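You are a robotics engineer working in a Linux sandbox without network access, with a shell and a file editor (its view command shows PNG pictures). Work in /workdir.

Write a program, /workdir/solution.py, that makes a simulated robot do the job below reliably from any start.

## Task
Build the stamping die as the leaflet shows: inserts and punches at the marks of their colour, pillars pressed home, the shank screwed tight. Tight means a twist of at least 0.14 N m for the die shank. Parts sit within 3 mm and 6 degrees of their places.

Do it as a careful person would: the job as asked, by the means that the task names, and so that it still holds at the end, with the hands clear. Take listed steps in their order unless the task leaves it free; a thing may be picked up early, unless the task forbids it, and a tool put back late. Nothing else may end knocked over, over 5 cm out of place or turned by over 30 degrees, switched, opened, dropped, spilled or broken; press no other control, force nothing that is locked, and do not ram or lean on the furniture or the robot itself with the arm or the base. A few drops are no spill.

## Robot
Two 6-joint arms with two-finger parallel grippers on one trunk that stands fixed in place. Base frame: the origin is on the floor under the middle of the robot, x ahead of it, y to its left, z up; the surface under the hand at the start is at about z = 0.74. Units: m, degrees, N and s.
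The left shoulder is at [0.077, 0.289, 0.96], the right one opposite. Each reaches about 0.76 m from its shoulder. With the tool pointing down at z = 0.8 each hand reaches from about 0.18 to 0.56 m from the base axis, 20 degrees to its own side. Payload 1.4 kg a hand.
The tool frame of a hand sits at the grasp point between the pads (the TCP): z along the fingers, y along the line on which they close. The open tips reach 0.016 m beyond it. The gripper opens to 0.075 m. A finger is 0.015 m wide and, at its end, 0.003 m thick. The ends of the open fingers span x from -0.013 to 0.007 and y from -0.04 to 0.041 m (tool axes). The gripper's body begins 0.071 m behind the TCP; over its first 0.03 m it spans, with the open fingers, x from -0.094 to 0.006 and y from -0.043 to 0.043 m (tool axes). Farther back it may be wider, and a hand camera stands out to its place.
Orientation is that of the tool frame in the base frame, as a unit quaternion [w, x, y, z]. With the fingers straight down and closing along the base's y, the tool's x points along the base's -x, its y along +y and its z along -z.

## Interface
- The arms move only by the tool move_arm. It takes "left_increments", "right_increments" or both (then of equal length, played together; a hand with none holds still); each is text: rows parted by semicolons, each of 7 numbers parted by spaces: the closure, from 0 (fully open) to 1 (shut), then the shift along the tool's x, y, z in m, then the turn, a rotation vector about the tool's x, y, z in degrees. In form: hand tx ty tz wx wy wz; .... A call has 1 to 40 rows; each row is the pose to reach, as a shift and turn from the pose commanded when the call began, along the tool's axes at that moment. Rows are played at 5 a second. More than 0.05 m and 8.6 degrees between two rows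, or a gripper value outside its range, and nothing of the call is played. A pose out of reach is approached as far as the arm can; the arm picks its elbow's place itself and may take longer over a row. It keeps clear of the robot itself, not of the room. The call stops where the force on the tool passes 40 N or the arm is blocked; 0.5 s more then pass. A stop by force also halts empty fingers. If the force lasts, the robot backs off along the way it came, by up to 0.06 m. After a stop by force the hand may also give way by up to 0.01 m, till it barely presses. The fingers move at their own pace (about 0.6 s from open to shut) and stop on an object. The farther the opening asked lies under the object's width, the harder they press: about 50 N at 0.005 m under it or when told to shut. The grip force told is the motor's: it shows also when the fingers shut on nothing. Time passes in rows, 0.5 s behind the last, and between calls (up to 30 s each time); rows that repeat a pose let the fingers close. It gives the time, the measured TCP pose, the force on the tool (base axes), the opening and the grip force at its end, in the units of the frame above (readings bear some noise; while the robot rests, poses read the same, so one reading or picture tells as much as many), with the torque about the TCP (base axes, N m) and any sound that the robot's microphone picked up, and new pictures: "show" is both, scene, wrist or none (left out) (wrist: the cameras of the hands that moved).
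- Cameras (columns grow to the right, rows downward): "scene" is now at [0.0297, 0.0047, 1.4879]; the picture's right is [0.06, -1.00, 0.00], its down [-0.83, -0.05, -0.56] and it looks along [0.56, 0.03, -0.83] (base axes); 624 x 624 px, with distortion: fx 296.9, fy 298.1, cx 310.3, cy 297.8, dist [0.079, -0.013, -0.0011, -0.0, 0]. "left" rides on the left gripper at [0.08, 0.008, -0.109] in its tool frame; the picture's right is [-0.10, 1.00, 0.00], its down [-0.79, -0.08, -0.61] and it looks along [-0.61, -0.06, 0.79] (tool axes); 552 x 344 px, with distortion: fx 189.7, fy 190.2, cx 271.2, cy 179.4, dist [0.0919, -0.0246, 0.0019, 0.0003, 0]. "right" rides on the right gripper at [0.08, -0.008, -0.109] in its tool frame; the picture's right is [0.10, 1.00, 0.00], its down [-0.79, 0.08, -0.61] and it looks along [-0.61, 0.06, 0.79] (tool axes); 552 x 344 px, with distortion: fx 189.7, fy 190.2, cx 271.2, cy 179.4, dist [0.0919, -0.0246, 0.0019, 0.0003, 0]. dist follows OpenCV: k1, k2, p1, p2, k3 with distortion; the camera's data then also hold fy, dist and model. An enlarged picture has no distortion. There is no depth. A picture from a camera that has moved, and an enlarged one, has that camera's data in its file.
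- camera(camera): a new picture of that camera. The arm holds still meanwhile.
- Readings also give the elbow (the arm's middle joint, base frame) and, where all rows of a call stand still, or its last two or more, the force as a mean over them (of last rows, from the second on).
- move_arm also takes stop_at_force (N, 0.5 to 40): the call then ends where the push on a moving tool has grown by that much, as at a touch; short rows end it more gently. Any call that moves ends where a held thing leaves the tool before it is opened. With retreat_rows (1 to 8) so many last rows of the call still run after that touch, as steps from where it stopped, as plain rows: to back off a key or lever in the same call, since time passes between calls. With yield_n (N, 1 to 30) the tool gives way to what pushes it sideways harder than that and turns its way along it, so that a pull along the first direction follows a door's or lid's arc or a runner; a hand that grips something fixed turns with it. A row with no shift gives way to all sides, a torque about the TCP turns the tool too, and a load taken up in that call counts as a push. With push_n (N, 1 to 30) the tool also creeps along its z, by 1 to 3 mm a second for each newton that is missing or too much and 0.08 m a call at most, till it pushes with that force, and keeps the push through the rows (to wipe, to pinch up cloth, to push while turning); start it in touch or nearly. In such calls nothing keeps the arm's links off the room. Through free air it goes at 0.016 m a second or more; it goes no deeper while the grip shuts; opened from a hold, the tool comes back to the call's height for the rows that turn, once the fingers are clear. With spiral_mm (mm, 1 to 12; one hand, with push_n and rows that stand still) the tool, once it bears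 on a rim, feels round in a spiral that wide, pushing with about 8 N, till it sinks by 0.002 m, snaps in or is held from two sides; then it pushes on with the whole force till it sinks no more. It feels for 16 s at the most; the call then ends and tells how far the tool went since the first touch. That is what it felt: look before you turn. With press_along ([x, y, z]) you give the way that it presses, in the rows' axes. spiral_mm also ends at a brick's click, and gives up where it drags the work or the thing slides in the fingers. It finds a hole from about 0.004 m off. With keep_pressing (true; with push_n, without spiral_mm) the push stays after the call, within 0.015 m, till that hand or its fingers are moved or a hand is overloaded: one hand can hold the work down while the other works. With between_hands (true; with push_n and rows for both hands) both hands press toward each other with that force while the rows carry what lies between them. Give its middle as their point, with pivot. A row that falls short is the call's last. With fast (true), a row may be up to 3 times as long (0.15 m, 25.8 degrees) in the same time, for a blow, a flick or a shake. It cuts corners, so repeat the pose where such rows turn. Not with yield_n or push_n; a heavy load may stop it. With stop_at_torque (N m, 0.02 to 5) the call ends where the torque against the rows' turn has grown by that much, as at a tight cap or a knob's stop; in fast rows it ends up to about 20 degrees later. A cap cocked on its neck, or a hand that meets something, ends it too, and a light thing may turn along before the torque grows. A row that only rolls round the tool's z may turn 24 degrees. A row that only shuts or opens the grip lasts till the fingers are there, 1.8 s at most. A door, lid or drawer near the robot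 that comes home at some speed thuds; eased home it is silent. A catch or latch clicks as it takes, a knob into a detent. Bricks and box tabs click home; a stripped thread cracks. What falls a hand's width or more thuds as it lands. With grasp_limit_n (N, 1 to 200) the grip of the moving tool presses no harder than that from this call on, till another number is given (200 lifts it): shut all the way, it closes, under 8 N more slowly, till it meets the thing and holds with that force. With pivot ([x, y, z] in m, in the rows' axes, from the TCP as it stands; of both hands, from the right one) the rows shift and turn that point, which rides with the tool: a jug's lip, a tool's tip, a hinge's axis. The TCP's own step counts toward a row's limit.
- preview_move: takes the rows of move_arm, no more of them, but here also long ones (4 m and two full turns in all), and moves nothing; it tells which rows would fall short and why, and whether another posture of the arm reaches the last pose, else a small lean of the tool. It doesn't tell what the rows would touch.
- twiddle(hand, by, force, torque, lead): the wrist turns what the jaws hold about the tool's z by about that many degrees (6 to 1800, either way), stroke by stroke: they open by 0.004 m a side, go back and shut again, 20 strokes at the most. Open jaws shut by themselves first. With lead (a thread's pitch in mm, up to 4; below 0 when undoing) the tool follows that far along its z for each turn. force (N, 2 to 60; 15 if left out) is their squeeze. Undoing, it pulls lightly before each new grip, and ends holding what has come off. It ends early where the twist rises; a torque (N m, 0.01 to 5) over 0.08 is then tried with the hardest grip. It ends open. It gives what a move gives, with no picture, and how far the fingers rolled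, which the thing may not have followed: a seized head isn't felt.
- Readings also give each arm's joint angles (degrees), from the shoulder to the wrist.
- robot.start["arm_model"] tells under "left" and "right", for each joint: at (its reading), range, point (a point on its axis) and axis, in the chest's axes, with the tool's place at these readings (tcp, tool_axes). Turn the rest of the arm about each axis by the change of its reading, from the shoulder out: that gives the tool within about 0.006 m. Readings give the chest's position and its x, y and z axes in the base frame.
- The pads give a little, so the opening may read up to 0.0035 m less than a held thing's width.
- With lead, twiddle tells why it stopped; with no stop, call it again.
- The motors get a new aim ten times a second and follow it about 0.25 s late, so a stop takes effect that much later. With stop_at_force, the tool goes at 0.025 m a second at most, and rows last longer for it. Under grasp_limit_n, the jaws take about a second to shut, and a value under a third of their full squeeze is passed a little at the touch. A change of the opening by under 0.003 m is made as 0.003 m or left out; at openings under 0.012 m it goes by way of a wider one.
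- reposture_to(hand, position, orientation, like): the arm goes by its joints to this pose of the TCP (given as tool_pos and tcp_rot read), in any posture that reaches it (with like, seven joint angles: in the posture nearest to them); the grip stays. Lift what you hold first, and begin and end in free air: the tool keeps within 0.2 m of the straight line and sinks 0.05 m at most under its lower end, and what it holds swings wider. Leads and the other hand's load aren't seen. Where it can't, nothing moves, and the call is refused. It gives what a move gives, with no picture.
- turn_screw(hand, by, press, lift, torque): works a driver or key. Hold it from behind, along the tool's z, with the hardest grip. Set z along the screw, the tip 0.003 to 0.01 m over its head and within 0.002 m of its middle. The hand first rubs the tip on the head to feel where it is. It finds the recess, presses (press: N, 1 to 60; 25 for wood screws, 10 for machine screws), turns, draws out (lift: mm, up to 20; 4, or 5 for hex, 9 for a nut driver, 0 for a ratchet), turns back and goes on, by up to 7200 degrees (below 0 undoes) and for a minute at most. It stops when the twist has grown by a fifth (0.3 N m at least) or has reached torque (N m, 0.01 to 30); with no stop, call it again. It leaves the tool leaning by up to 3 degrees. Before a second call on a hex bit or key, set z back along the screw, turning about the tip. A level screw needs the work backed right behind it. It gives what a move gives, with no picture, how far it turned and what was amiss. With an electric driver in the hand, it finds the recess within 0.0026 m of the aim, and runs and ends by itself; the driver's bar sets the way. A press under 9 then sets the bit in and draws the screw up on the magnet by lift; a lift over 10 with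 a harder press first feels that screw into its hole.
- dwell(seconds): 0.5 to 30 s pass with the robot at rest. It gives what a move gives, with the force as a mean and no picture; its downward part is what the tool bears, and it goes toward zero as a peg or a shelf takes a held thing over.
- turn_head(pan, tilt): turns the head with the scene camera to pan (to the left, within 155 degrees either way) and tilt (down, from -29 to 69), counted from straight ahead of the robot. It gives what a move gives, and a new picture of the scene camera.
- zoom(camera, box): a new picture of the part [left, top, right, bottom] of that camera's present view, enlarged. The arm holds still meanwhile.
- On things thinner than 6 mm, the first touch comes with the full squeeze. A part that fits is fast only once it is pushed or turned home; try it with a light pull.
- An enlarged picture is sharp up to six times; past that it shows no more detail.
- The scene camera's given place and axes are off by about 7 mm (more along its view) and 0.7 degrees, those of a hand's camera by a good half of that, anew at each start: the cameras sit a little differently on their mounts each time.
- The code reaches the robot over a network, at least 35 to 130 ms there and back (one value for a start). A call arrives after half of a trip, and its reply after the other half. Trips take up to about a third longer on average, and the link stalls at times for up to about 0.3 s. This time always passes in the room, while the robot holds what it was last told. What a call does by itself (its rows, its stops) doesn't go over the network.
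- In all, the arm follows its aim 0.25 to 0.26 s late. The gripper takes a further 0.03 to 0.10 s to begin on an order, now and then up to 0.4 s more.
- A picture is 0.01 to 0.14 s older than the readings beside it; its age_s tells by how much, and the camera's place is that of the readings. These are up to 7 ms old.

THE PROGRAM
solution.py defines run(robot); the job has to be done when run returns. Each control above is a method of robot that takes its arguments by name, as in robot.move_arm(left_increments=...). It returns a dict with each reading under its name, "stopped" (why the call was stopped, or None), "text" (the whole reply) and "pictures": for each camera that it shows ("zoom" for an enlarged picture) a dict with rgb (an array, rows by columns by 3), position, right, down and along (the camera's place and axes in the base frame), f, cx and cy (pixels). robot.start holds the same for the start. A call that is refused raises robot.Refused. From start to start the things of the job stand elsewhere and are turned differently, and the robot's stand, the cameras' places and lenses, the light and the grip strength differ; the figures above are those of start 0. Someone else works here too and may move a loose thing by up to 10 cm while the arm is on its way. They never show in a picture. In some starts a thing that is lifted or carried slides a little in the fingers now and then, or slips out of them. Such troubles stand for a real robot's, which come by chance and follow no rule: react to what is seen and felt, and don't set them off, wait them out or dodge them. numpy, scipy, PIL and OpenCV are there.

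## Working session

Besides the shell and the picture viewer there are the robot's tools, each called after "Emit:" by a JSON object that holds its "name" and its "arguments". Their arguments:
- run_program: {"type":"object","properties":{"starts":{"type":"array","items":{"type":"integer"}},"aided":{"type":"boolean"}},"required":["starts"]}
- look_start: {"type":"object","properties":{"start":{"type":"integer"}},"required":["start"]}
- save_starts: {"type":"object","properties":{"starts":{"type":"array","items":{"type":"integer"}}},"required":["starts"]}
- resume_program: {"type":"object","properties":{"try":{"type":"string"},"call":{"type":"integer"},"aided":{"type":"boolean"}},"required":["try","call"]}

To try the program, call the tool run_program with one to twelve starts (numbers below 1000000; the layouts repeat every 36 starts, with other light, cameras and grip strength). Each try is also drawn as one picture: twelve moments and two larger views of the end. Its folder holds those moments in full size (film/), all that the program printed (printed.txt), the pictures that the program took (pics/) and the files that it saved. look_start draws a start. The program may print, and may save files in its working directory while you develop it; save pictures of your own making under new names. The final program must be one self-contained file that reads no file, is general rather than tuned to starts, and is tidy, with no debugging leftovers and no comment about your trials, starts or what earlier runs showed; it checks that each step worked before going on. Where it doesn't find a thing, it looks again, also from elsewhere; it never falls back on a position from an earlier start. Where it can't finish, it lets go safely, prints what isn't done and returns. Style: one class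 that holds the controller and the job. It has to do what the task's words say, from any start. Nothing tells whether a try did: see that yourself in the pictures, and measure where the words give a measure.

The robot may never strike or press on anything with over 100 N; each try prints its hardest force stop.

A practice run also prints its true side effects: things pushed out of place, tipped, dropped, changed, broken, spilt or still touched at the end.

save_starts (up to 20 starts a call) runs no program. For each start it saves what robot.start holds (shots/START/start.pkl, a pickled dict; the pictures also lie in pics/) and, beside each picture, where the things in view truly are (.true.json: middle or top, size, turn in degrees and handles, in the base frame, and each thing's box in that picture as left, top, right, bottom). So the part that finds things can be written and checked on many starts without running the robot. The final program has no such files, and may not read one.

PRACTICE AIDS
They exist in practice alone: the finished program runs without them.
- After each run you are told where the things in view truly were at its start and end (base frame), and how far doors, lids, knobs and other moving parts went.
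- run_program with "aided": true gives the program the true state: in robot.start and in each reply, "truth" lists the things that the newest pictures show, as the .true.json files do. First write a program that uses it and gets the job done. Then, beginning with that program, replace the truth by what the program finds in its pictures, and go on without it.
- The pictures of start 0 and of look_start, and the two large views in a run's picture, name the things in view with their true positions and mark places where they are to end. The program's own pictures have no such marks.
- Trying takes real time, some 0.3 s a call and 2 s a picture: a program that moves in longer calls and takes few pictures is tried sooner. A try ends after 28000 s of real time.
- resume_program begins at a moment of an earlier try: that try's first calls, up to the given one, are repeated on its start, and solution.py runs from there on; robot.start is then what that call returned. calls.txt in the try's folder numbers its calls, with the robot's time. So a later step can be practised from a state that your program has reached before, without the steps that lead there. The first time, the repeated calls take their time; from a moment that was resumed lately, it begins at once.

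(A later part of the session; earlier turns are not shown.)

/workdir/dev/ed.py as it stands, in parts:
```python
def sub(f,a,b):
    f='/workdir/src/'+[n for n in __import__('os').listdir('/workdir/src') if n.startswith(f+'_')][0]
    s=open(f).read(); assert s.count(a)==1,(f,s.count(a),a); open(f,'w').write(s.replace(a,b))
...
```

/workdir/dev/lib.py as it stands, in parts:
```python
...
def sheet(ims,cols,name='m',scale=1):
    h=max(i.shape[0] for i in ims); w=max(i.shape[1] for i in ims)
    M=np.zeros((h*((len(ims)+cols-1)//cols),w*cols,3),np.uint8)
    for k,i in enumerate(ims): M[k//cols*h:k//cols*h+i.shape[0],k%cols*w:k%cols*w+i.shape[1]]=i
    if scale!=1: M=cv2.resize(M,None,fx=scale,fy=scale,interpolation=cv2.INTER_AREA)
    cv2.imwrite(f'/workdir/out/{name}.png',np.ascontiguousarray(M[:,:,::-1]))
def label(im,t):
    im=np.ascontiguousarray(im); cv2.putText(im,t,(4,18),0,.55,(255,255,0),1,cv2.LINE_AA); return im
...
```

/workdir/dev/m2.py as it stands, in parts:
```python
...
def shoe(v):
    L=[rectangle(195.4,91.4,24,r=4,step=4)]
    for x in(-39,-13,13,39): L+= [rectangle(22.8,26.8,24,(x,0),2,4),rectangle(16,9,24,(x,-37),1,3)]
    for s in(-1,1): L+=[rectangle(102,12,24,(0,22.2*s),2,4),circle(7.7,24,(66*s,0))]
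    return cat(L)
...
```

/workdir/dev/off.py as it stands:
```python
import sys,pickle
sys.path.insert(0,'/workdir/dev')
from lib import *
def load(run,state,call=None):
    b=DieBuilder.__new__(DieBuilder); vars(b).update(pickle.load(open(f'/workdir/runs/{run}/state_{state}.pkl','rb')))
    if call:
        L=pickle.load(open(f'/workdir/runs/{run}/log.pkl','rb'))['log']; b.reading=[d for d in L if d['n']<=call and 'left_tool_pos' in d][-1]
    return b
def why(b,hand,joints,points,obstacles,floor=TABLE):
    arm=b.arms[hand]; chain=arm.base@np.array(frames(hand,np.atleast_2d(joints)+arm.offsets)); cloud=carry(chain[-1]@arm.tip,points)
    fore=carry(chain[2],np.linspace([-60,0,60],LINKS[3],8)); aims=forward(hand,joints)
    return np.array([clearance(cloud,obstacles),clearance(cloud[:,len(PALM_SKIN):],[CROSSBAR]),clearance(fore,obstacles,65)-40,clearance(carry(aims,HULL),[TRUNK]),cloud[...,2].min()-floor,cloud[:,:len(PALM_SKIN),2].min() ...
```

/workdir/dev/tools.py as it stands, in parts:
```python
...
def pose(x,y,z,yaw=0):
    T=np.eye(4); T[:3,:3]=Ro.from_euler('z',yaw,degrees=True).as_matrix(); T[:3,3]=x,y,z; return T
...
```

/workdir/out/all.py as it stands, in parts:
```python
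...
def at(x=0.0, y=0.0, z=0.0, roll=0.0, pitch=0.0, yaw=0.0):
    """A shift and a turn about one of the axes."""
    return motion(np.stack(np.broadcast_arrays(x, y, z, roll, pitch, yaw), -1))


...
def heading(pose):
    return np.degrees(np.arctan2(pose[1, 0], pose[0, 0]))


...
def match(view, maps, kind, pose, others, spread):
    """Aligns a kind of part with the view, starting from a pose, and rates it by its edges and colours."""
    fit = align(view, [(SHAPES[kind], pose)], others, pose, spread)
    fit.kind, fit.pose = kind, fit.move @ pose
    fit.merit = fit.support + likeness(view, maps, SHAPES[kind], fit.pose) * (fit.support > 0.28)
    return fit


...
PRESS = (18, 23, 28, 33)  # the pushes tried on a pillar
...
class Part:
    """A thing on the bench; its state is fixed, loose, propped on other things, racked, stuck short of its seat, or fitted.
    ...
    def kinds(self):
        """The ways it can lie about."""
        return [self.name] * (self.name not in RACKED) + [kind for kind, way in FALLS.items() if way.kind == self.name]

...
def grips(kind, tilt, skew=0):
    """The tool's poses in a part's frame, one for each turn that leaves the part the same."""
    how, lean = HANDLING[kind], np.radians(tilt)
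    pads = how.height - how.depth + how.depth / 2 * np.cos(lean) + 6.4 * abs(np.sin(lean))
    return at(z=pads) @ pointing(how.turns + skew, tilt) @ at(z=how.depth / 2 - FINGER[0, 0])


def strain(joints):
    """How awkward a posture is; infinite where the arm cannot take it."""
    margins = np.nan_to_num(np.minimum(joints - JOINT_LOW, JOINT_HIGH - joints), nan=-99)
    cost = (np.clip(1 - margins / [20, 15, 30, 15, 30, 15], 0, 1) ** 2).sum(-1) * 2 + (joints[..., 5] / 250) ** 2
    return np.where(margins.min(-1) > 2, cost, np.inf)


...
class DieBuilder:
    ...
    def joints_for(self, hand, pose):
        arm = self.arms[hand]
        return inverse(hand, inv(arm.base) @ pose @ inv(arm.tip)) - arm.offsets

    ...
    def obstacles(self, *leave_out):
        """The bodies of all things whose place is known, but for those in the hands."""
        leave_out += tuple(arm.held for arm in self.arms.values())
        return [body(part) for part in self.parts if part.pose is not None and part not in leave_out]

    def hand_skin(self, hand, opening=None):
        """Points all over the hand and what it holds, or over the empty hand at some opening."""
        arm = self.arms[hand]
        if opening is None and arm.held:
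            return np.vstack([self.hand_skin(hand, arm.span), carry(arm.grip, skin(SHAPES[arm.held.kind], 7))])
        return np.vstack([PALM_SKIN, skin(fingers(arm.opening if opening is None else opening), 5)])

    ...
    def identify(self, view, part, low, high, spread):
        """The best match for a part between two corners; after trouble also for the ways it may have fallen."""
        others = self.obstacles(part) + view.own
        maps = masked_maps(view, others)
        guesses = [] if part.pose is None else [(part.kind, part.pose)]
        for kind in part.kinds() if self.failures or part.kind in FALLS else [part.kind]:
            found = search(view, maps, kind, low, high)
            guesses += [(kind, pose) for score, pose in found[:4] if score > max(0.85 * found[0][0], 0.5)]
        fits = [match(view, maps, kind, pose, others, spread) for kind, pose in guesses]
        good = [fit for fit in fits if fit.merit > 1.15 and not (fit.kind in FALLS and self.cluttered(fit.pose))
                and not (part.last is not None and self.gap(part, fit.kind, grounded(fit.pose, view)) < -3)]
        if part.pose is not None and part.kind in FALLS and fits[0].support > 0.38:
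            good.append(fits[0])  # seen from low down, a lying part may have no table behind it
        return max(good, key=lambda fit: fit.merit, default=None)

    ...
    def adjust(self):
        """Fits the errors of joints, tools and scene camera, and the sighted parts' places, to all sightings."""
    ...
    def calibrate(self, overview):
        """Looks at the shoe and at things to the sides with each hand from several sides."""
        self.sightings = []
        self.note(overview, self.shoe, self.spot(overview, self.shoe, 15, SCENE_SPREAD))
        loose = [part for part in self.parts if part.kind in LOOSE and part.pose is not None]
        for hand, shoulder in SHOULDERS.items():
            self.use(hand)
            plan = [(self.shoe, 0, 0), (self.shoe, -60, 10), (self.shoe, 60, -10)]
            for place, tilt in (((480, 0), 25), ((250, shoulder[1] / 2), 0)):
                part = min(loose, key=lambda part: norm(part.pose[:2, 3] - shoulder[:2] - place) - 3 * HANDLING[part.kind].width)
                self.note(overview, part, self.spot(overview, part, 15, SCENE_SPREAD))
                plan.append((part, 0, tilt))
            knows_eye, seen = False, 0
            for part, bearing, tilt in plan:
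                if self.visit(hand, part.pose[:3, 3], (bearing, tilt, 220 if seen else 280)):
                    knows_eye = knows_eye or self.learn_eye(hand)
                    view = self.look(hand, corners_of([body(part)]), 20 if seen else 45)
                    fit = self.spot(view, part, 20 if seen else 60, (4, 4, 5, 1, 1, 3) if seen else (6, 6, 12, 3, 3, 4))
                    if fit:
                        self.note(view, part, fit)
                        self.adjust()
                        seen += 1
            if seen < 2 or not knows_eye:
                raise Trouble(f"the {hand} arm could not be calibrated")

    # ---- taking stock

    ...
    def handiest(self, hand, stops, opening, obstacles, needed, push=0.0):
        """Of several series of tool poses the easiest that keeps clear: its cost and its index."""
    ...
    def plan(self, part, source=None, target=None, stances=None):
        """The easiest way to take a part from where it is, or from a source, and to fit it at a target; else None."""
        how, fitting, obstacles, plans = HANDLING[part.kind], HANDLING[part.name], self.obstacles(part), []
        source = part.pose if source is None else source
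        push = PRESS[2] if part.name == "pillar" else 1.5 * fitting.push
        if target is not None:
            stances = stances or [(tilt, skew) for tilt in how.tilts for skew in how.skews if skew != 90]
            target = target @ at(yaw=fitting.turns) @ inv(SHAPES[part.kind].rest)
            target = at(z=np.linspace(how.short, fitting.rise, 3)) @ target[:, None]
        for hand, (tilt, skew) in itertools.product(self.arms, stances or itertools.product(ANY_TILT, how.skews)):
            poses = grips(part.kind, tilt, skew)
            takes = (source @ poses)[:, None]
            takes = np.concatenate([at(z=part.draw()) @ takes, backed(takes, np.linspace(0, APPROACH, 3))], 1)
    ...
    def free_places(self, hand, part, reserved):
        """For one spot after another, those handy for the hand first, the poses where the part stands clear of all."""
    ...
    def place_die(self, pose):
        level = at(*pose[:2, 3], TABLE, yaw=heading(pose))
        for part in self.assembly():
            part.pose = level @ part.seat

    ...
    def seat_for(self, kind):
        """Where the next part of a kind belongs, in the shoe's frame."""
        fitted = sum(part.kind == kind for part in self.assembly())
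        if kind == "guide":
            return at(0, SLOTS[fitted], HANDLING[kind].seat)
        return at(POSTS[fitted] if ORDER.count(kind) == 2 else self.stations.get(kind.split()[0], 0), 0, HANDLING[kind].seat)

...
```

View /workdir/runs/048_start49/film.png

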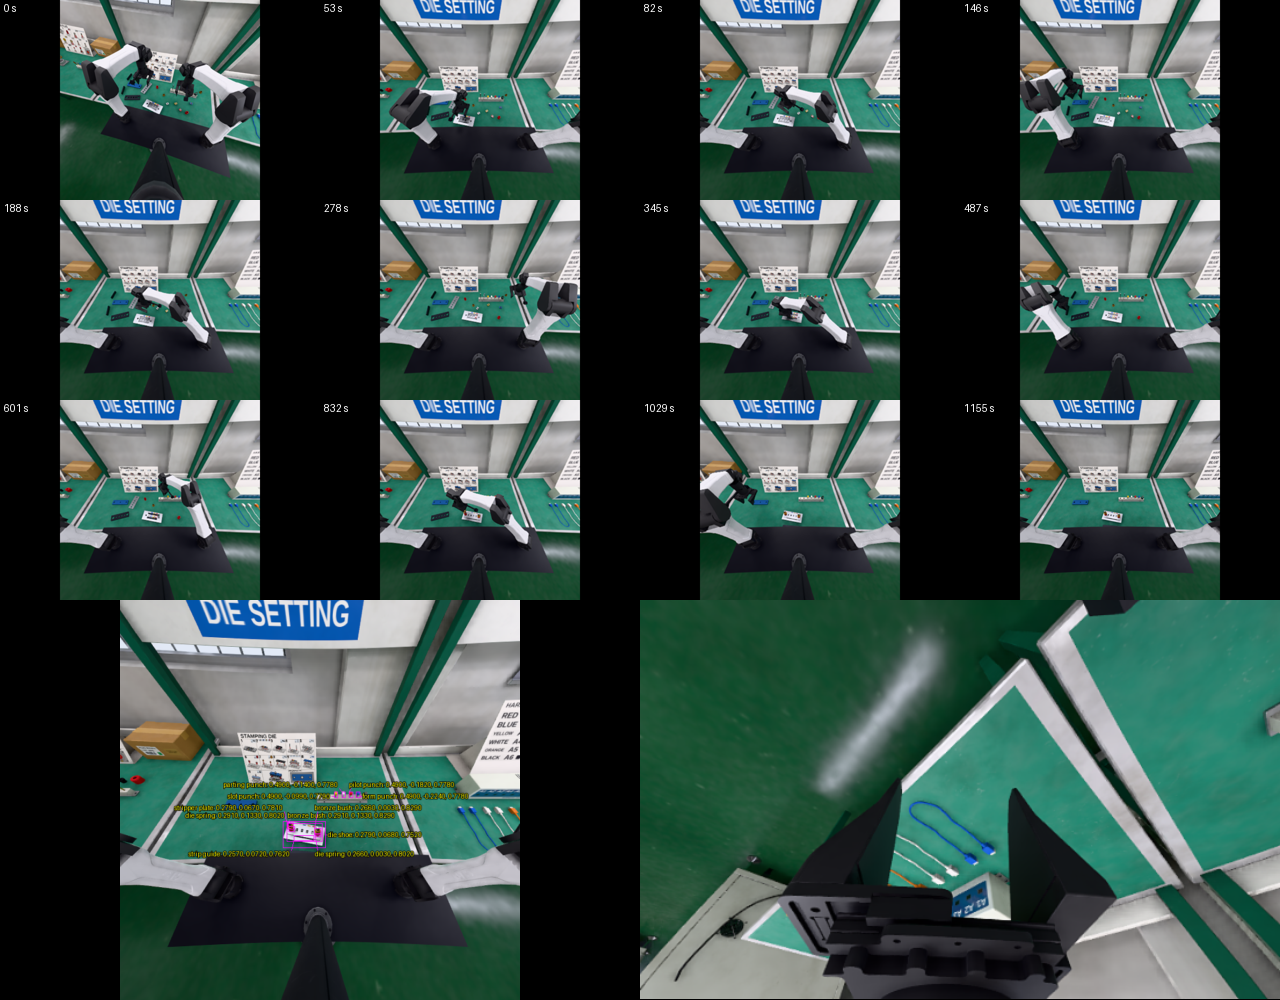

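```bash
cd /workdir; cat dev/sl.py; python3 dev/sl.py 2>&1 | cut -c1-170 | tail -50
```

```text
from off import *
import re,os
for d in sorted(glob.glob('/workdir/runs/0[34]*')):
    if not os.path.exists(d+'/trace.txt') or not os.path.exists(d+'/log.pkl'): continue
    T=open(d+'/trace.txt').read().split('\n')
    if not any('left the tool' in l or 'passed its limit' in l for l in T): continue
    try: L={x['n']:x for x in pickle.load(open(d+'/log.pkl','rb'))['log']}
    except Exception: continue
    last=None
    for k,l in enumerate(T):
        m=re.match(r'\[(\d+) .*?\] grasp (.*) w',l)
        if m: last=(int(m[1]),m[2])
        m=re.match(r'\[(\d+) .*?\] TEXT.*\((left|right) hand\): the (held thing left|force on the tool passed)',l)
        if m and last:
            n=int(m[1]); h=m[2]; p=np.array(L[n][h+'_tool_pos'])*1000; q=np.array(L[last[0]][h+'_tool_pos'])*1000
            rv=next((re.sub(r'np.float64|array| +',' ',x)[:110] for x in T[k:k+40] if '] review' in x),'')
            print(d.split('/')[-1],n,last[1],'at',p.round(),'carried',round(norm(p-q)),rv.split('review')[-1].split(' s0')[0][:70])
032_start4 356 stripper at [386. 115. 843.] carried 96  [] [-0.5 -1.4 -2.1 0. 0.1 0.1]
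032_start4 508 holder at [330. 129. 891.] carried 228  [] [-0.4 -1.9 -1.4 0.2 0.2 0.1]
034_start17 82 grey insert at [404.  38. 832.] carried 62  [] [-0. -0. 0.1 -0.1 -0. 0. ]
034_start4 81 red insert at [ 284. -263.  825.] carried 59  [] [-0.5 -0. -1.7 -0. 0. 0.1]
034_start4 101 red insert at [373. -68. 812.] carried 230  ['red insert'] [-0.6 -0.2 -1.7 -0. 0. -0. ]
034_start9 327 spring at [ 282. -108.  851.] carried 78  [] [-0.3 -0.3 0. 0.1 -0.2 0. ]
044_start17 130 red insert at [309.  62. 795.] carried 157  [] [] [ 0. -0.4 1.2 -0.1 -0.1 0.2]
044_start39 340 stripper at [367.   4. 902.] carried 294  ['stripper'] [] [ 1.8 0.4 1.4 -0.4 -0.1 0.2]
044_start39 598 top plate at [463. 463. 885.] carried 128  [] [] [-0.4 -1.1 -0.1 0.3 -0.3 -0.1]
044_start4 294 stripper at [228. 305. 820.] carried 63  [] [] [ 0.1 -1.2 -1.9 0.1 0.1 0.2]
044_start9 108 red insert at [ 408. -227.  825.] carried 57  ['yellow insert'] [('red insert on its side',  ([ 435., -273.]))] [-0
044_start9 257 guide at [224. 185. 822.] carried 46  ['guide'] [] [-1.1 0.9 1.6 -0.2 0.1 -0.3]
044_start9 525 holder at [361. 492. 795.] carried 59  [] [] [ 0.2 -0.3 2.1 -0. -0.1 -0.5]
045_start17 220 guide at [454. 220. 831.] carried 58  [] [] [-0. -0.1 2.4 -0.1 0.1 0.1]
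045_start17 433 bush at [496. 158. 798.] carried 235  [] [] [-0.4 0. 0.9 -0.1 0. -0. ]
045_start17 562 red punch at [ 541. -128.  862.] carried 45  ['red punch'] [] [-0.8 -0.8 2.9 0.1 0.3 0.1]
045_start17 583 red punch at [ 542. -131.  869.] carried 50  [] [('red punch on its face',  ([591., -87.]))] [-1.3 0.1 2.9 0.1 0.3
045_start40 530 spring at [ 394. -234.  839.] carried 66  [] [] [ 0.1 -1.6 -1.9 -0.1 -0.1 0. ]
045_start46 50 bush at [282. -38. 787.] carried 87  [] [] [-0. -0. -0. 0.2 -0.1 0. ]
047_start42 414 bush at [ 455. -354.  811.] carried 47  [] [] [ 1.5 0.1 1.3 -0.1 0.3 -0.1]
047_start45 305 spring at [ 279. -108.  789.] carried 15  [] [] [ 0.4 -0.4 -0.9 0.1 -0.1 0.1]
047_start45 436 holder at [398. 148. 891.] carried 404  [] [] [ 1.1 0. -0.8 0. 0. -0.2]
047_start45 568 top plate at [388. 184. 838.] carried 139  [] [] [ 1.1 1. -2.3 0.4 -0.3 -0.1]
047_start49 189 guide at [409. 250. 829.] carried 297  ['guide'] [] [ 0.7 -0.2 -3.1 0.2 -0.3 0.4]
047_start51 179 guide at [419. 494. 831.] carried 57  [] [('guide on its side',  ([408., 485.]))] [ 2.7 -4.5 4.4 0.1 0. 0.2
047_start51 238 guide at [418. 490. 832.] carried 59  [] [] [ 1.8 0.2 4.4 0. 0. -0. ]
048_start40 516 yellow punch at [ 490. -152.  850.] carried 34  ['yellow punch'] [] [-0.9 0.6 -1.1 -0.1 0. 0.2]
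048_start40 596 yellow punch on its face at [ 433. -170.  848.] carried 98  [] [('yellow punch on its face',  ([ 411., -222.]))] [-0.5 -0.1 -1.3 
048_start40 634 blue punch at [370. -74. 953.] carried 272  [] [('blue punch on its face',  ([415., -30.]))] [ 0.1 -1.4 -1.9 -0.2
048_start46 191 yellow insert at [383.  63. 840.] carried 71  [] [] [-0. -0. -0.1 -0.1 0.2 0. ]
048_start46 414 spring at [546. 128. 876.] carried 105  [] [('lying spring',  ([464., 108.]))] [-1.6 0.9 -0.2 0.2 -0.2 -0. ]
048_start49 326 stripper at [467. 287. 808.] carried 53  [] [] [ 0.3 -0.6 -2.5 0. 0. 0.2]
```

```bash
cd /workdir; dev/tg 048_start40 596 660 190; ls runs/048_start40/*.pkl | tr '\n' ' ' | sed 's/runs\/048_start40\///g'; echo; dev/tg 048_start41 520 680 170 | head -70
```

```text
[596 t1193 f532] !! play stopped in row 8 (right hand): the held thing left the tool; the commanded pose is now the measured one
[597 t1194 f532] regain right False
[605 t1207 f538] review [] [('yellow punch on its face', ([ 411., -222.]))] [-0.5 -0.1 -1.3 -0.1 0.1 -0. ] s0.75 6
[608 t1217 f547] find_closely yellow punch on its face [ 413.4 -218.3 738.4] [0.63, 0.61, 0.61, 0.61, 0.61, 0.39, 0.39, 0.41, 0.41]
[612 t1223 f547] grasp yellow punch on its face w 17.9
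[616 t1234 f550] see_grip [ 0.9 -0.1 -0.9 -0.1 0.1 0.1] s0.85 [ 1.6 -0.2 -0.3 -0.1 -0.9 0.1] s0.67 [ 2.1 -0.2 0.6 -0. -0. 0.1] s0.51
[627 t1253 f553] seated yellow punch True [ 0.2 0.3 0.5 -0.2 0.1 0.1] s0.85
[627 t1253 f553] == STEP fit_part 15 True fail 4
[629 t1259 f554] find_closely blue punch [ 491.9 -271.4 744.5] [0.84]
[632 t1263 f554] grasp blue punch w 18.3
[634 t1271 f554] !! play stopped in row 23 (right hand): the held thing left the tool; the commanded pose is now the measured one
[635 t1272 f554] regain right False
[642 t1283 f559] review [] [('blue punch on its face', ([415., -30.]))] [ 0.1 -1.4 -1.9 -0.2 0.2 0.3] s0.75 5
[646 t1300 f564] find_closely blue punch on its face [415.7 -31. 740.1] [0.59, 0.53, 0.59, 0.46, 0.47]
[651 t1306 f564] grasp blue punch on its face w 17.9
[652 t1308 f564] !! landing there is no place to set the blue punch down
[653 t1339 f564] landing blue punch on its face [284. -40. 740.] [-60. 52. 81. 47. 1. 30.]
[658 t1348 f564] put_away left
log.pkl state_100.pkl state_124.pkl state_165.pkl state_189.pkl state_208.pkl state_243.pkl state_265.pkl state_285.pkl state_305.pkl state_343.pkl state_368.pkl state_388.pkl state_42.pkl state_435.pkl state_457.pkl state_484.pkl state_509.pkl state_525.pkl state_545.pkl state_627.pkl state_77.pkl state_799.pkl state_808.pkl 
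[522 t1031 f404] review [] [('red punch on its side', ([381., -62.]))] [ 0. 0.2 0.5 -0.6 -0.1 0. ] s0.65 3
[526 t1044 f407] find_closely red punch on its side [380.8 -65.2 738.5] [0.69, 0.5, 0.69]
[529 t1049 f407] grasp red punch on its side w 14.0
[530 t1050 f407] landing red punch on its side [384. -60. 740.] [ -44. 58. 68. 54. -1. -108.]
[539 t1074 f411] find_closely red punch on its side [383.6 -57.5 740.4] [0.57, 0.44, 0.56, 0.56]
[544 t1081 f411] grasp red punch on its side w 14.0
[548 t1092 f414] see_grip [ 1.9 0.4 1.8 -0.1 0.6 0.1] s0.94 [-2.6 0.3 -1.9 -0.1 0.4 0.1] s0.94 [-4.5 0.2 -2.9 -0. -0.7 0.1] s0.61
[558 t1107 f417] seated red punch True [ 0.1 -0. 1.2 0.1 0. 0. ] s0.92
[558 t1107 f417] == STEP fit_part 14 True fail 3
[564 t1128 f418] find_closely yellow punch [ 488.7 -242.6 743.9] [0.8]
[567 t1132 f418] grasp yellow punch w 18.0
[571 t1141 f418] DROP yellow punch on [322. 17. 873.] die [-32. -24. 133.]
[571 t1141 f418] !! travel injected drop
[579 t1155 f424] review [] [('yellow punch on its face', ([438., 36.]))] [ 0.5 -0.1 0.6 -0.4 -0.1 0.1] s0.67 6
[582 t1166 f431] find_closely yellow punch on its face [440. 34.4 738.8] [0.57, 0.58, 0.57, 0.57, 0.57, 0.57, 0.56]
[585 t1170 f431] grasp yellow punch on its face w 18.0
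[586 t1171 f431] landing yellow punch on its face [404. 40. 740.] [-38. 52. 80. 42. 6. 18.]
[596 t1201 f436] find_closely yellow punch on its face [398. 44.6 739.2] [0.69, 0.69, 0.49, 0.5, 0.45]
[602 t1209 f436] grasp yellow punch on its face w 18.0
[606 t1221 f439] see_grip [ 0.3 -1.3 0.9 0. -0.4 0. ] s0.80 [-4.5 -1.2 -2.4 0.1 -0.7 -0. ] s0.78 [ 3.9 1.5 1.7 -0.2 0.8 0. ] s0.44
[619 t1239 f442] seated yellow punch True [ 0. -0.7 2.3 0.4 -0. -0.1] s0.84
[619 t1239 f442] == STEP fit_part 15 True fail 1
[622 t1248 f443] find_closely blue punch [ 488.6 -370.5 743.9] [0.87]
[625 t1252 f443] grasp blue punch w 18.0
[630 t1267 f446] see_grip [ 2.1 -0.8 0.8 -0. 0.9 0. ] s0.80 [-0.8 -0.3 -2.3 -0. -0.1 0.1] s0.73 [-4.3 0.4 -4.4 -0.1 -1.6 0.1] s0.64
[639 t1278 f447] press blue punch True '' 4.0 [ 1.1 1.9 -1.3]
[644 t1284 f449] seated blue punch True [-0.2 0. 0.2 -0. -0.2 -0.1] s0.80
[644 t1284 f449] == STEP fit_part 16 True fail 0
[647 t1294 f450] find_closely grey punch [ 488.6 -285.7 743.5] [0.68]
[651 t1299 f450] grasp grey punch w 18.0
[656 t1314 f453] see_grip [ 2.4 -1.1 -0. -0. 0.7 0.1] s0.81 [-1.4 -0.3 -1.7 0. -1. -0. ] s0.62 [-4.3 0.2 -4.5 -0. -2.2 0. ] s0.63
[663 t1323 f454] press grey punch True '' 4.0 [ 2. 0.3 -0.9]
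[668 t1328 f456] seated grey punch True [-0.3 0.1 1.2 -0.1 -0.3 0.1] s0.79
[668 t1328 f456] == STEP fit_part 17 True fail 0
[674 t1350 f461] find_closely top plate [484.1 113.4 741.4] [0.75, 0.75, 0.75, 0.75, 0.75]
[678 t1355 f461] grasp top plate w 55.8
```

```bash
cd /workdir; cat > dev/p1.py <<'E'
from off import *
import time
b=load('048_start40',799,799)
p=[q for q in b.parts if q.name=='blue punch'][0]
for a in b.arms.values(): a.held=None
print(p.kind,p.state,b.shoe.pose[:3,3],heading(b.shoe.pose))
seat=b.shoe.pose@b.seat_for('blue punch')
for kind in ('blue punch on its face','blue punch on its side'):
    how,fitting=HANDLING[kind],HANDLING['blue punch']; obs=b.obstacles(p)
    target=seat@at(yaw=fitting.turns)@inv(SHAPES[kind].rest)
    target=at(z=np.linspace(how.short,fitting.rise,3))@target[:,None]
    for hand in b.arms:
      for tilt,skew in RIGHTING+((40,0),(60,0),(-30,180),(-50,180),(70,0),(-60,180)):
        L=target@grips(kind,tilt,skew)[0]; J=b.joints_for(hand,L)
        for k in range(len(L)):
            s=strain(J[k]).max()
            if np.isfinite(s): print(kind,hand,tilt,skew,k,round(s,2),why(b,hand,J[k],b.hand_skin(hand,how.width),obs))
E
cd dev && python3 p1.py
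```

```text
blue punch on its face loose [304.14  40.59 740.  ] 172.81158649302114
blue punch on its face left -40 180 0 0.03 [ 10.3  25.   25.    4.3 102.3 120.9]
blue punch on its face left -30 180 0 0.05 [  7.1  25.   25.  -21.9  94.2  94.2]
blue punch on its face left -50 180 0 0.03 [ 10.3  25.   25.   25.  102.3 147.2]
blue punch on its face left -60 180 0 0.03 [ 10.6  25.   25.   25.  102.6 172.5]
blue punch on its face right 50 0 0 0.15 [  2.4   7.5  25.    3.  101.9 117.5]
blue punch on its face right -40 180 0 0.08 [ 10.3  25.   25.    4.7 102.3 120.9]
blue punch on its face right 40 0 0 0.14 [  2.4   6.3  25.  -11.2  86.2  96.3]
blue punch on its face right 60 0 0 0.19 [  2.7  16.   25.   13.2 102.3 138.5]
blue punch on its face right -30 180 0 0.17 [  7.1  25.   25.  -20.3  94.2  94.2]
blue punch on its face right -50 180 0 0.08 [ 10.3  25.   25.   25.  102.3 147.2]
blue punch on its face right 70 0 0 0.42 [  7.8  25.   25.   25.  102.9 158.6]
blue punch on its face right -60 180 0 0.07 [ 10.6  25.   25.   25.  102.6 172.5]
blue punch on its side left -40 180 0 0.05 [  6.7  25.   25.   25.  102.  120.6]
blue punch on its side left -30 180 0 0.05 [ 6.4 25.  25.  25.  94.  94. ]
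blue punch on its side left -50 180 0 0.04 [  6.7  25.   25.   25.  102.  146.9]
blue punch on its side left -60 180 0 0.04 [  6.7  25.   25.   25.  102.2 172.1]
blue punch on its side right -40 180 1 0.01 [  6.7  25.   25.   25.  102.  120.6]
blue punch on its side right -30 180 1 0.01 [ 6.4 25.  25.  25.  94.  94. ]
blue punch on its side right -50 180 1 0.01 [  6.6  25.   25.   25.  102.  146.9]
blue punch on its side right -60 180 1 0.01 [  6.7  25.   25.   25.  102.2 172.1]
```

```bash
cd /workdir; cat > dev/p1.py <<'E'
from off import *
import time
b=load('048_start40',799,799)
p=[q for q in b.parts if q.name=='blue punch'][0]
for a in b.arms.values(): a.held=None
print(p.kind,p.state,p.pose,p.last,b.failures)
p.pose=at(415.7,-31,740,yaw=0)
seat=b.shoe.pose@b.seat_for('blue punch')
for hand in b.arms:
  for pl in itertools.islice(b.free_places(hand,p,()),0,150,25):
    t=time.time(); R=[b.plan(p,q,target=seat,stances=RIGHTING) for q in pl]
    print(hand,pl[0][:2,3],[(round(heading(q)),r.hand[0],round(r.cost,1)) for q,r in zip(pl,R) if r],len(pl),round(time.time()-t,1))
E
cd dev && python3 p1.py; cd ..; ALL=1 dev/tg 048_start40 642 660 170
```

```text
blue punch on its face loose [[  0.87   0.5    0.   383.28]
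 [ -0.5    0.87  -0.   -60.65]
 [ -0.     0.     1.   739.27]
 [  0.     0.     0.     1.  ]] [[  0.87   0.5   -0.   383.62]
 [ -0.5    0.87  -0.   -59.48]
 [ -0.     0.     1.   741.57]
 [  0.     0.     0.     1.  ]] 7
left [284. -40.] [] 4 0.2
left [424. 180.] [] 12 0.3
left [464. 100.] [] 9 0.3
left [424. 240.] [] 12 0.2
left [464.  20.] [] 4 0.2
left [424. -60.] [] 4 0.1
right [384. -60.] [] 6 0.2
right [ 384. -140.] [] 11 0.4
right [ 464. -380.] [] 8 0.2
right [464.   0.] [] 4 0.2
right [ 344. -180.] [] 12 0.4
right [344. 120.] [] 6 0.5
[642 t1283 f559] review [] [('blue punch on its face', ([415., -30.]))] [ 0.1 -1.4 -1.9 -0.2 0.2 0.3] s0.75 5
[645 t1300 f559] travel [ 0.1 -2.7 -2. ] 
[646 t1300 f564] find_closely blue punch on its face [415.7 -31. 740.1] [0.59, 0.53, 0.59, 0.46, 0.47]
[647 t1302 f564] glide [ 0.3 -1.1 0.5] 36.2
[648 t1303 f564] glide [-0.1 -2.4 1.6] 18.2
[649 t1304 f564] glide [ 1.7 -0.9 1. ] 17.6
[650 t1305 f564] glide [ 0.8 -1.3 1.3] 17.9
[651 t1306 f564] grasp blue punch on its face w 17.9
[652 t1308 f564] glide [-2.5 2.1 -4.1] 25.5
[652 t1308 f564] !! landing there is no place to set the blue punch down
[653 t1339 f564] glide [-1.3 0.5 -1.2] C 54.3
[653 t1339 f564] landing blue punch on its face [284. -40. 740.] [-60. 52. 81. 47. 1. 30.]
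[654 t1342 f564] travel [-1.5 0.5 -1.6] 
[655 t1344 f564] glide [-1. 1.3 2.1] C 16.9
[656 t1345 f564] lean [0. 0. 0.] [282.9 -39.5 757.1] [-2.7, 2.9, 2.3]
[658 t1348 f564] glide [-0.4 0.5 -0.9] 41.2
[658 t1348 f564] put_away left
[659 t1349 f564] glide [ 0.2 -0.8 -0.1] C 61.1
```

```bash
cd /workdir; cat > dev/p2.py <<'E'
from off import *
import time
b=load('048_start41',836,836); b.failures=1
ALL=list(b.parts); fit=[p for p in ALL if p.state=='fitted']
order=[]; 
for n in ORDER: order.append(next(p for p in fit if p.name==n and p not in order))
ST=eval(sys.argv[1])
for x,y in ((285,60),(305,40),(345,20)):
  for idx in (6,7,14,15,16,17,19):
    name=ORDER[idx]; out=[]
    for kind in Part(name).kinds():
      s=''
      for hd in range(0,360,15):
        b.parts=[b.shoe]+order[:idx]; b.place_die(at(x,y,740,yaw=hd))
        seat=b.shoe.pose@b.seat_for(name); how,fitting=HANDLING[kind],HANDLING[name]; obs=b.obstacles()
        target=seat@at(yaw=fitting.turns)@inv(SHAPES[kind].rest); target=at(z=np.linspace(how.short,fitting.rise,3))@target[:,None]
        push=0 if how.short else PRESS[2] if name=='pillar' else 6
        n=sum(b.handiest(h,target@grips(kind,t,k)[0],how.width,obs,.5,push)[1] is not None for h in b.arms for t,k in ST)
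        s+=str(n) if n else '.'
      out.append(s)
    print(x,y,name.ljust(12),*out,flush=True)
E
cd dev && timeout 550 python3 p2.py "((50,0),(-40,180),(-47,180))"
```

```text
285 60 pillar       666666666666666666666666
285 60 pillar       666666666566666666666666
285 60 red punch    445555455555455555445554 445554445555445525545555
285 60 yellow punch 445555445555445555445544 445554545555445545545555
285 60 blue punch   445555445544445555445555 445545545555445554545555
285 60 grey punch   455555445554445555455555 445525545555445554445555
285 60 shank        666666666666666666666666
305 40 pillar       666666666666666666666666
305 40 pillar       666666666566666566666666
305 40 red punch    445554455555455555445544 445555555555455545445555
305 40 yellow punch 545555455555455555445555 445555455555455555445555
305 40 blue punch   455555445555545555455555 455555445555445555455555
305 40 grey punch   455555445544445554455555 455545445555445555555555
305 40 shank        666666666666666666666666
345 20 pillar       666666666666666666666666
345 20 pillar       666666665566666556666666
345 20 red punch    455554455455455555455555 455555455355455255455555
345 20 yellow punch 455555455455455555455555 455555455455455455455555
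345 20 blue punch   455555455555455555455455 455455455555455555455455
345 20 grey punch   455555455555455554455455 455255455555455555455355
345 20 shank        666666666666666666666666
```

```bash
cd /workdir; cat > dev/hv.py <<'E'
"""hv.py RUN:call ... : the views taken by hunts (raw) after that call"""
from vf import *
ims=[]
for a in sys.argv[1:]:
    run,c=a.split(':'); L=load(run); V=[v for v in L['views'] if v['call']>int(c) and v['camera']!='scene'][:2]
    for v in V: ims.append(label(cv2.imdecode(v['jpg'],1)[:,:,::-1].copy(),f"{run} {v['call']}"))
sheet(ims,2 if len(ims)<=4 else 3,scale=1.4 if len(ims)<=4 else 1)
E
cd dev; python3 hv.py 048_start53:628 048_start44:613 048_start47:239 048_start47:293 048_start40:525 048_start40:305
```

```text
(no output)
```

View /workdir/out/m.png

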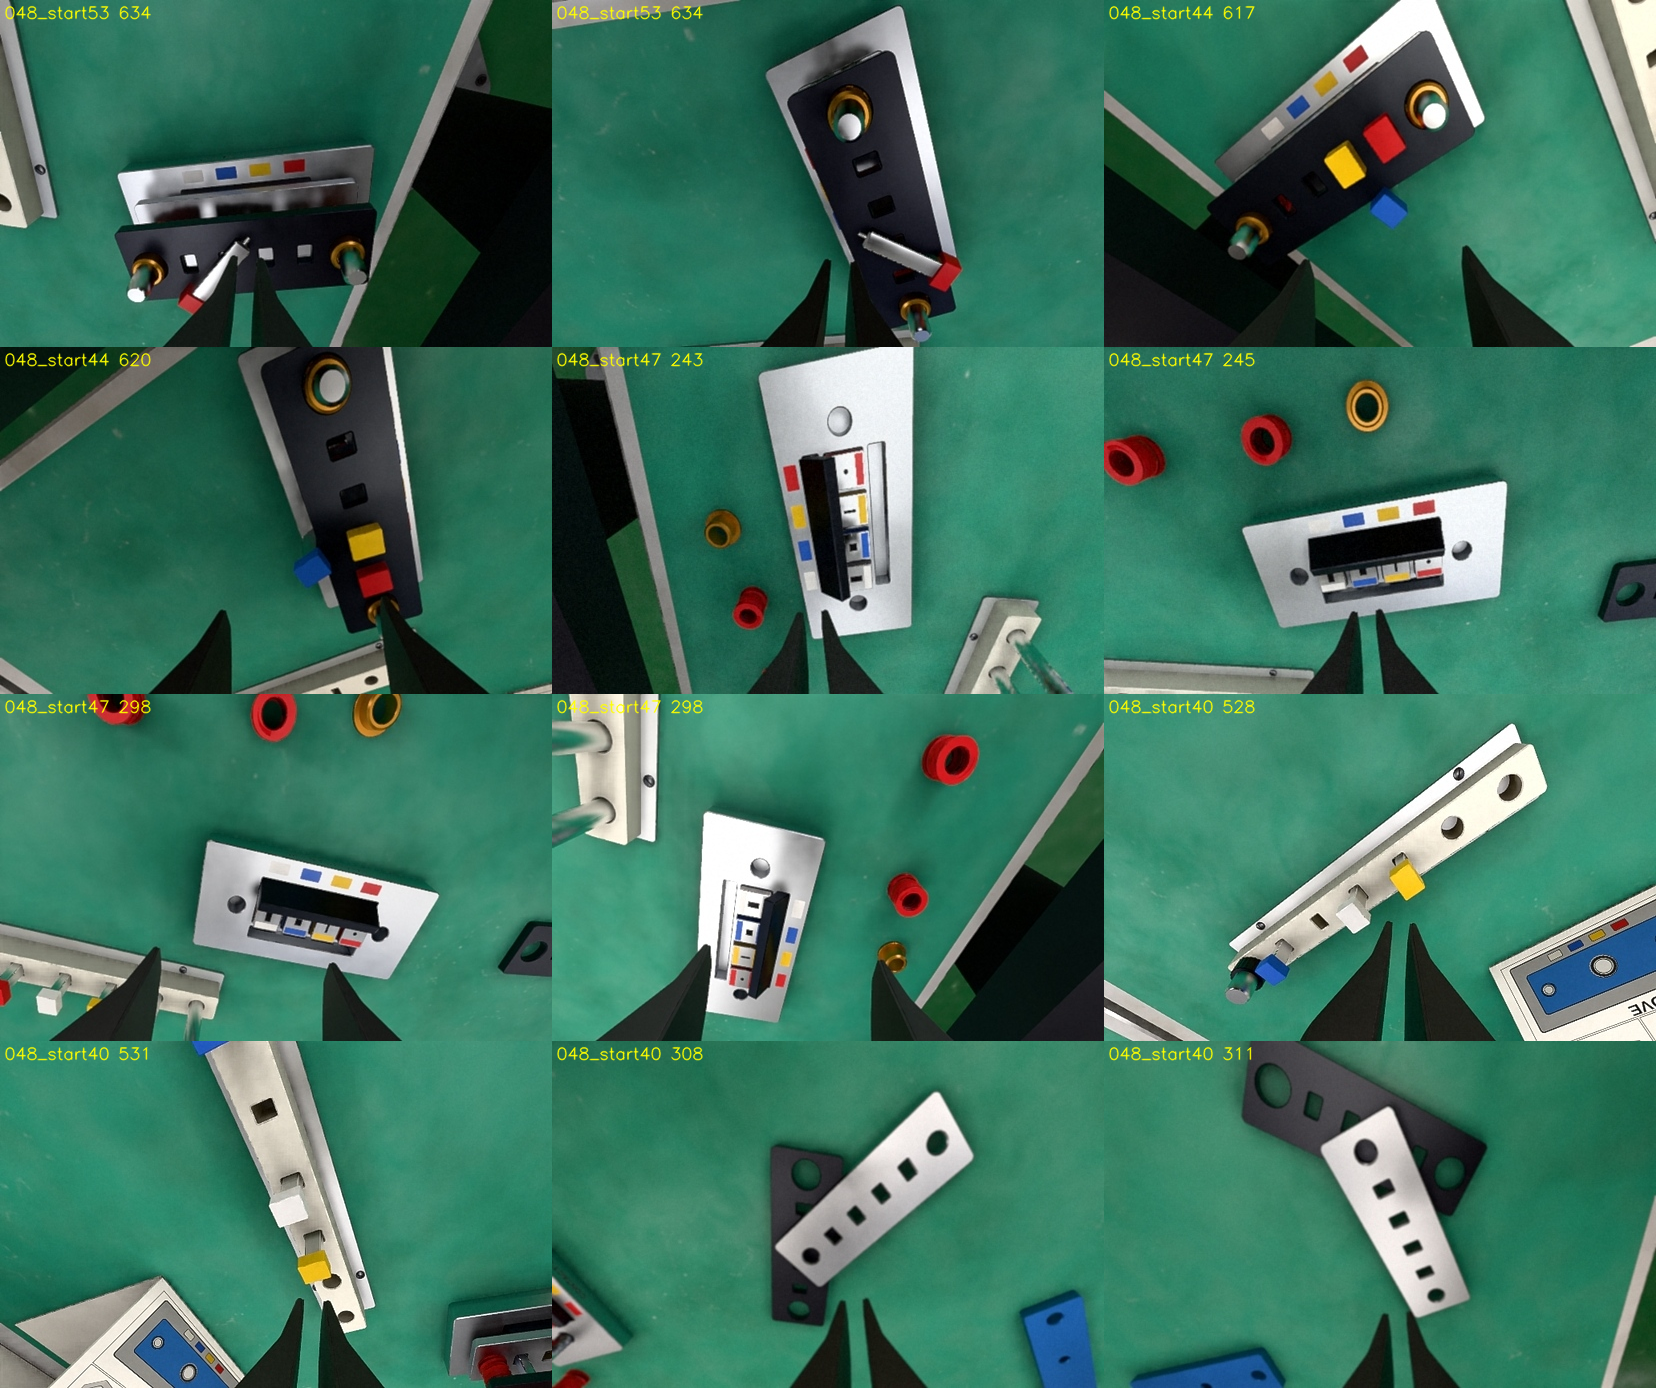

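```bash
cd /workdir; cat dev/ed.py; cat dev/lib.py | head -40; cp -r src out/src_ctx11a; cat > dev/e5.py <<'E'
from ed import *
sub('f','''push = PRESS[2] if part.name == "pillar" else 1.5 * fitting.push''','''push = 0 if how.short else PRESS[2] if part.name == "pillar" else 1.5 * fitting.push''')
sub('e','''        fits = [match(view, maps, kind, pose, others, spread) for kind, pose in guesses]
''','''        if part is self.shoe:  # its ends look much alike
            guesses += [(kind, pose @ at(yaw=180)) for kind, pose in guesses]
            guesses = [(kind, pose) for kind, pose in guesses if part.pose is None or pose[:3, 0] @ part.pose[:3, 0] > 0]
        fits = [match(view, maps, kind, pose, others, spread) for kind, pose in guesses]
''')
sub('e','''            if seen < 2 or not knows_eye:
                raise''','''            if seen < 2 or not knows_eye:
                self.sightings = []
                self.adjust()
                raise''')
E
cd dev; python3 e5.py; cd ..; python3 dev/lib.py; ls runs/048_start{53,44,47,40}/state* | tr '\n' ' ' | sed 's/runs\/048_start//g; s/.pkl//g; s/state_//g'; grep -h hunt runs/047_start49/trace.txt | cut -c1-150
```

```text
def sub(f,a,b):
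    f='/workdir/src/'+[n for n in __import__('os').listdir('/workdir/src') if n.startswith(f+'_')][0]
    s=open(f).read(); assert s.count(a)==1,(f,s.count(a),a); open(f,'w').write(s.replace(a,b))
def cut(f,a,z,b):
    f='/workdir/src/'+[n for n in __import__('os').listdir('/workdir/src') if n.startswith(f+'_')][0]
    s=open(f).read(); i=s.index(a); j=s.index(z,i) if z else len(s); open(f,'w').write(s[:i]+b+s[j:])
"""dev: load the src pieces into one namespace + drawing helpers"""
import glob,json,pickle,time,sys
exec(compile(''.join(open(f).read() for f in sorted(glob.glob('/workdir/src/[a-z]_*.py'))),'/workdir/out/all.py','exec'))
open('/workdir/out/all.py','w').write(''.join(open(f).read() for f in sorted(glob.glob('/workdir/src/[a-z]_*.py'))))
np.set_printoptions(precision=2,suppress=True,linewidth=190)
def loadview(path,pose=None):
    p=json.load(open(path+'.json')); rgb=cv2.imread(path+'.png')[:,:,::-1].copy()
    T=np.eye(4); u,s,v=np.linalg.svd(np.array([p['right'],p['down'],p['along']]).T); T[:3,:3]=u@v; T[:3,3]=np.array(p['position'])*1000
    return make_view(rgb,T if pose is None else pose,p['f'],(p['cx'],p['cy']),raw=p,own=[])
def draw(view,bodies,others=(),im=None,col=(255,0,255),k=2):
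    if im is None: im=cv2.resize(view.rgb,None,fx=k,fy=k,interpolation=cv2.INTER_CUBIC)
    try: e=visible_edges(view,bodies,list(others))
    except ValueError: return im
    for u,v in (project(view,e[:,:3])+.5)*k-.5: cv2.circle(im,(int(round(u*4)),int(round(v*4))),4,col,-1,cv2.LINE_AA,2)
    return im
def crop(im,view,bodies,k=2,m=25):
    P=np.vstack([project(view,carry(p,s.corners)) for sh,p in bodies for s in sh.solids])*k
    a=np.maximum(P.min(0)-m,0).astype(int); b=(P.max(0)+m).astype(int); return im[a[1]:b[1],a[0]:b[0]]
def sheet(ims,cols,name='m',scale=1):
    h=max(i.shape[0] for i in ims); w=max(i.shape[1] for i in ims)
    M=np.zeros((h*((len(ims)+cols-1)//cols),w*cols,3),np.uint8)
    for k,i in enumerate(ims): M[k//cols*h:k//cols*h+i.shape[0],k%cols*w:k%cols*w+i.shape[1]]=i
    if scale!=1: M=cv2.resize(M,None,fx=scale,fy=scale,interpolation=cv2.INTER_AREA)
    cv2.imwrite(f'/workdir/out/{name}.png',np.ascontiguousarray(M[:,:,::-1]))
def label(im,t):
    im=np.ascontiguousarray(im); cv2.putText(im,t,(4,18),0,.55,(255,255,0),1,cv2.LINE_AA); return im
def rectify(view,P,w,h,res=10,step=5):
    xs=(np.arange(int(w*res))+.5)/res-w/2; ys=h/2-(np.arange(int(h*res))+.5)/res
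    X,Y=np.meshgrid(xs,ys); uv=project(view,carry(P,np.stack([X,Y,X*0],-1).reshape(-1,3))).reshape(*X.shape,2).astype(np.float32)
    im=cv2.remap(view.rgb,uv,None,cv2.INTER_CUBIC)
    for x in range(-int(w/2//step)*step,int(w/2)+1,step):
        for y in range(-int(h/2//step)*step,int(h/2)+1,step):
            cv2.drawMarker(im,(int((x+w/2)*res),int((h/2-y)*res)),(255,0,255) if x*y==0 else (255,255,0),0,5)
    return im
40/100 40/124 40/165 40/189 40/208 40/243 40/265 40/285 40/305 40/343 40/368 40/388 40/42 40/435 40/457 40/484 40/509 40/525 40/545 40/627 40/77 40/799 40/808 44/103 44/124 44/147 44/169 44/189 44/213 44/235 44/260 44/280 44/393 44/41 44/412 44/435 44/459 44/482 44/508 44/532 44/592 44/613 44/629 44/642 44/658 44/671 44/689 44/702 44/712 44/716 47/104 47/137 47/158 47/196 47/217 47/239 47/268 47/293 47/311 47/329 47/357 47/376 47/398 47/40 47/401 53/104 53/207 53/231 53/253 53/275 53/307 53/335 53/356 53/380 53/40 53/407 53/433 53/456 53/509 53/550 53/607 53/628 53/646 53/658 53/670 53/681 53/693 53/704 53/710 53/713 [204 t506 f1034] hunt guide loose None
```

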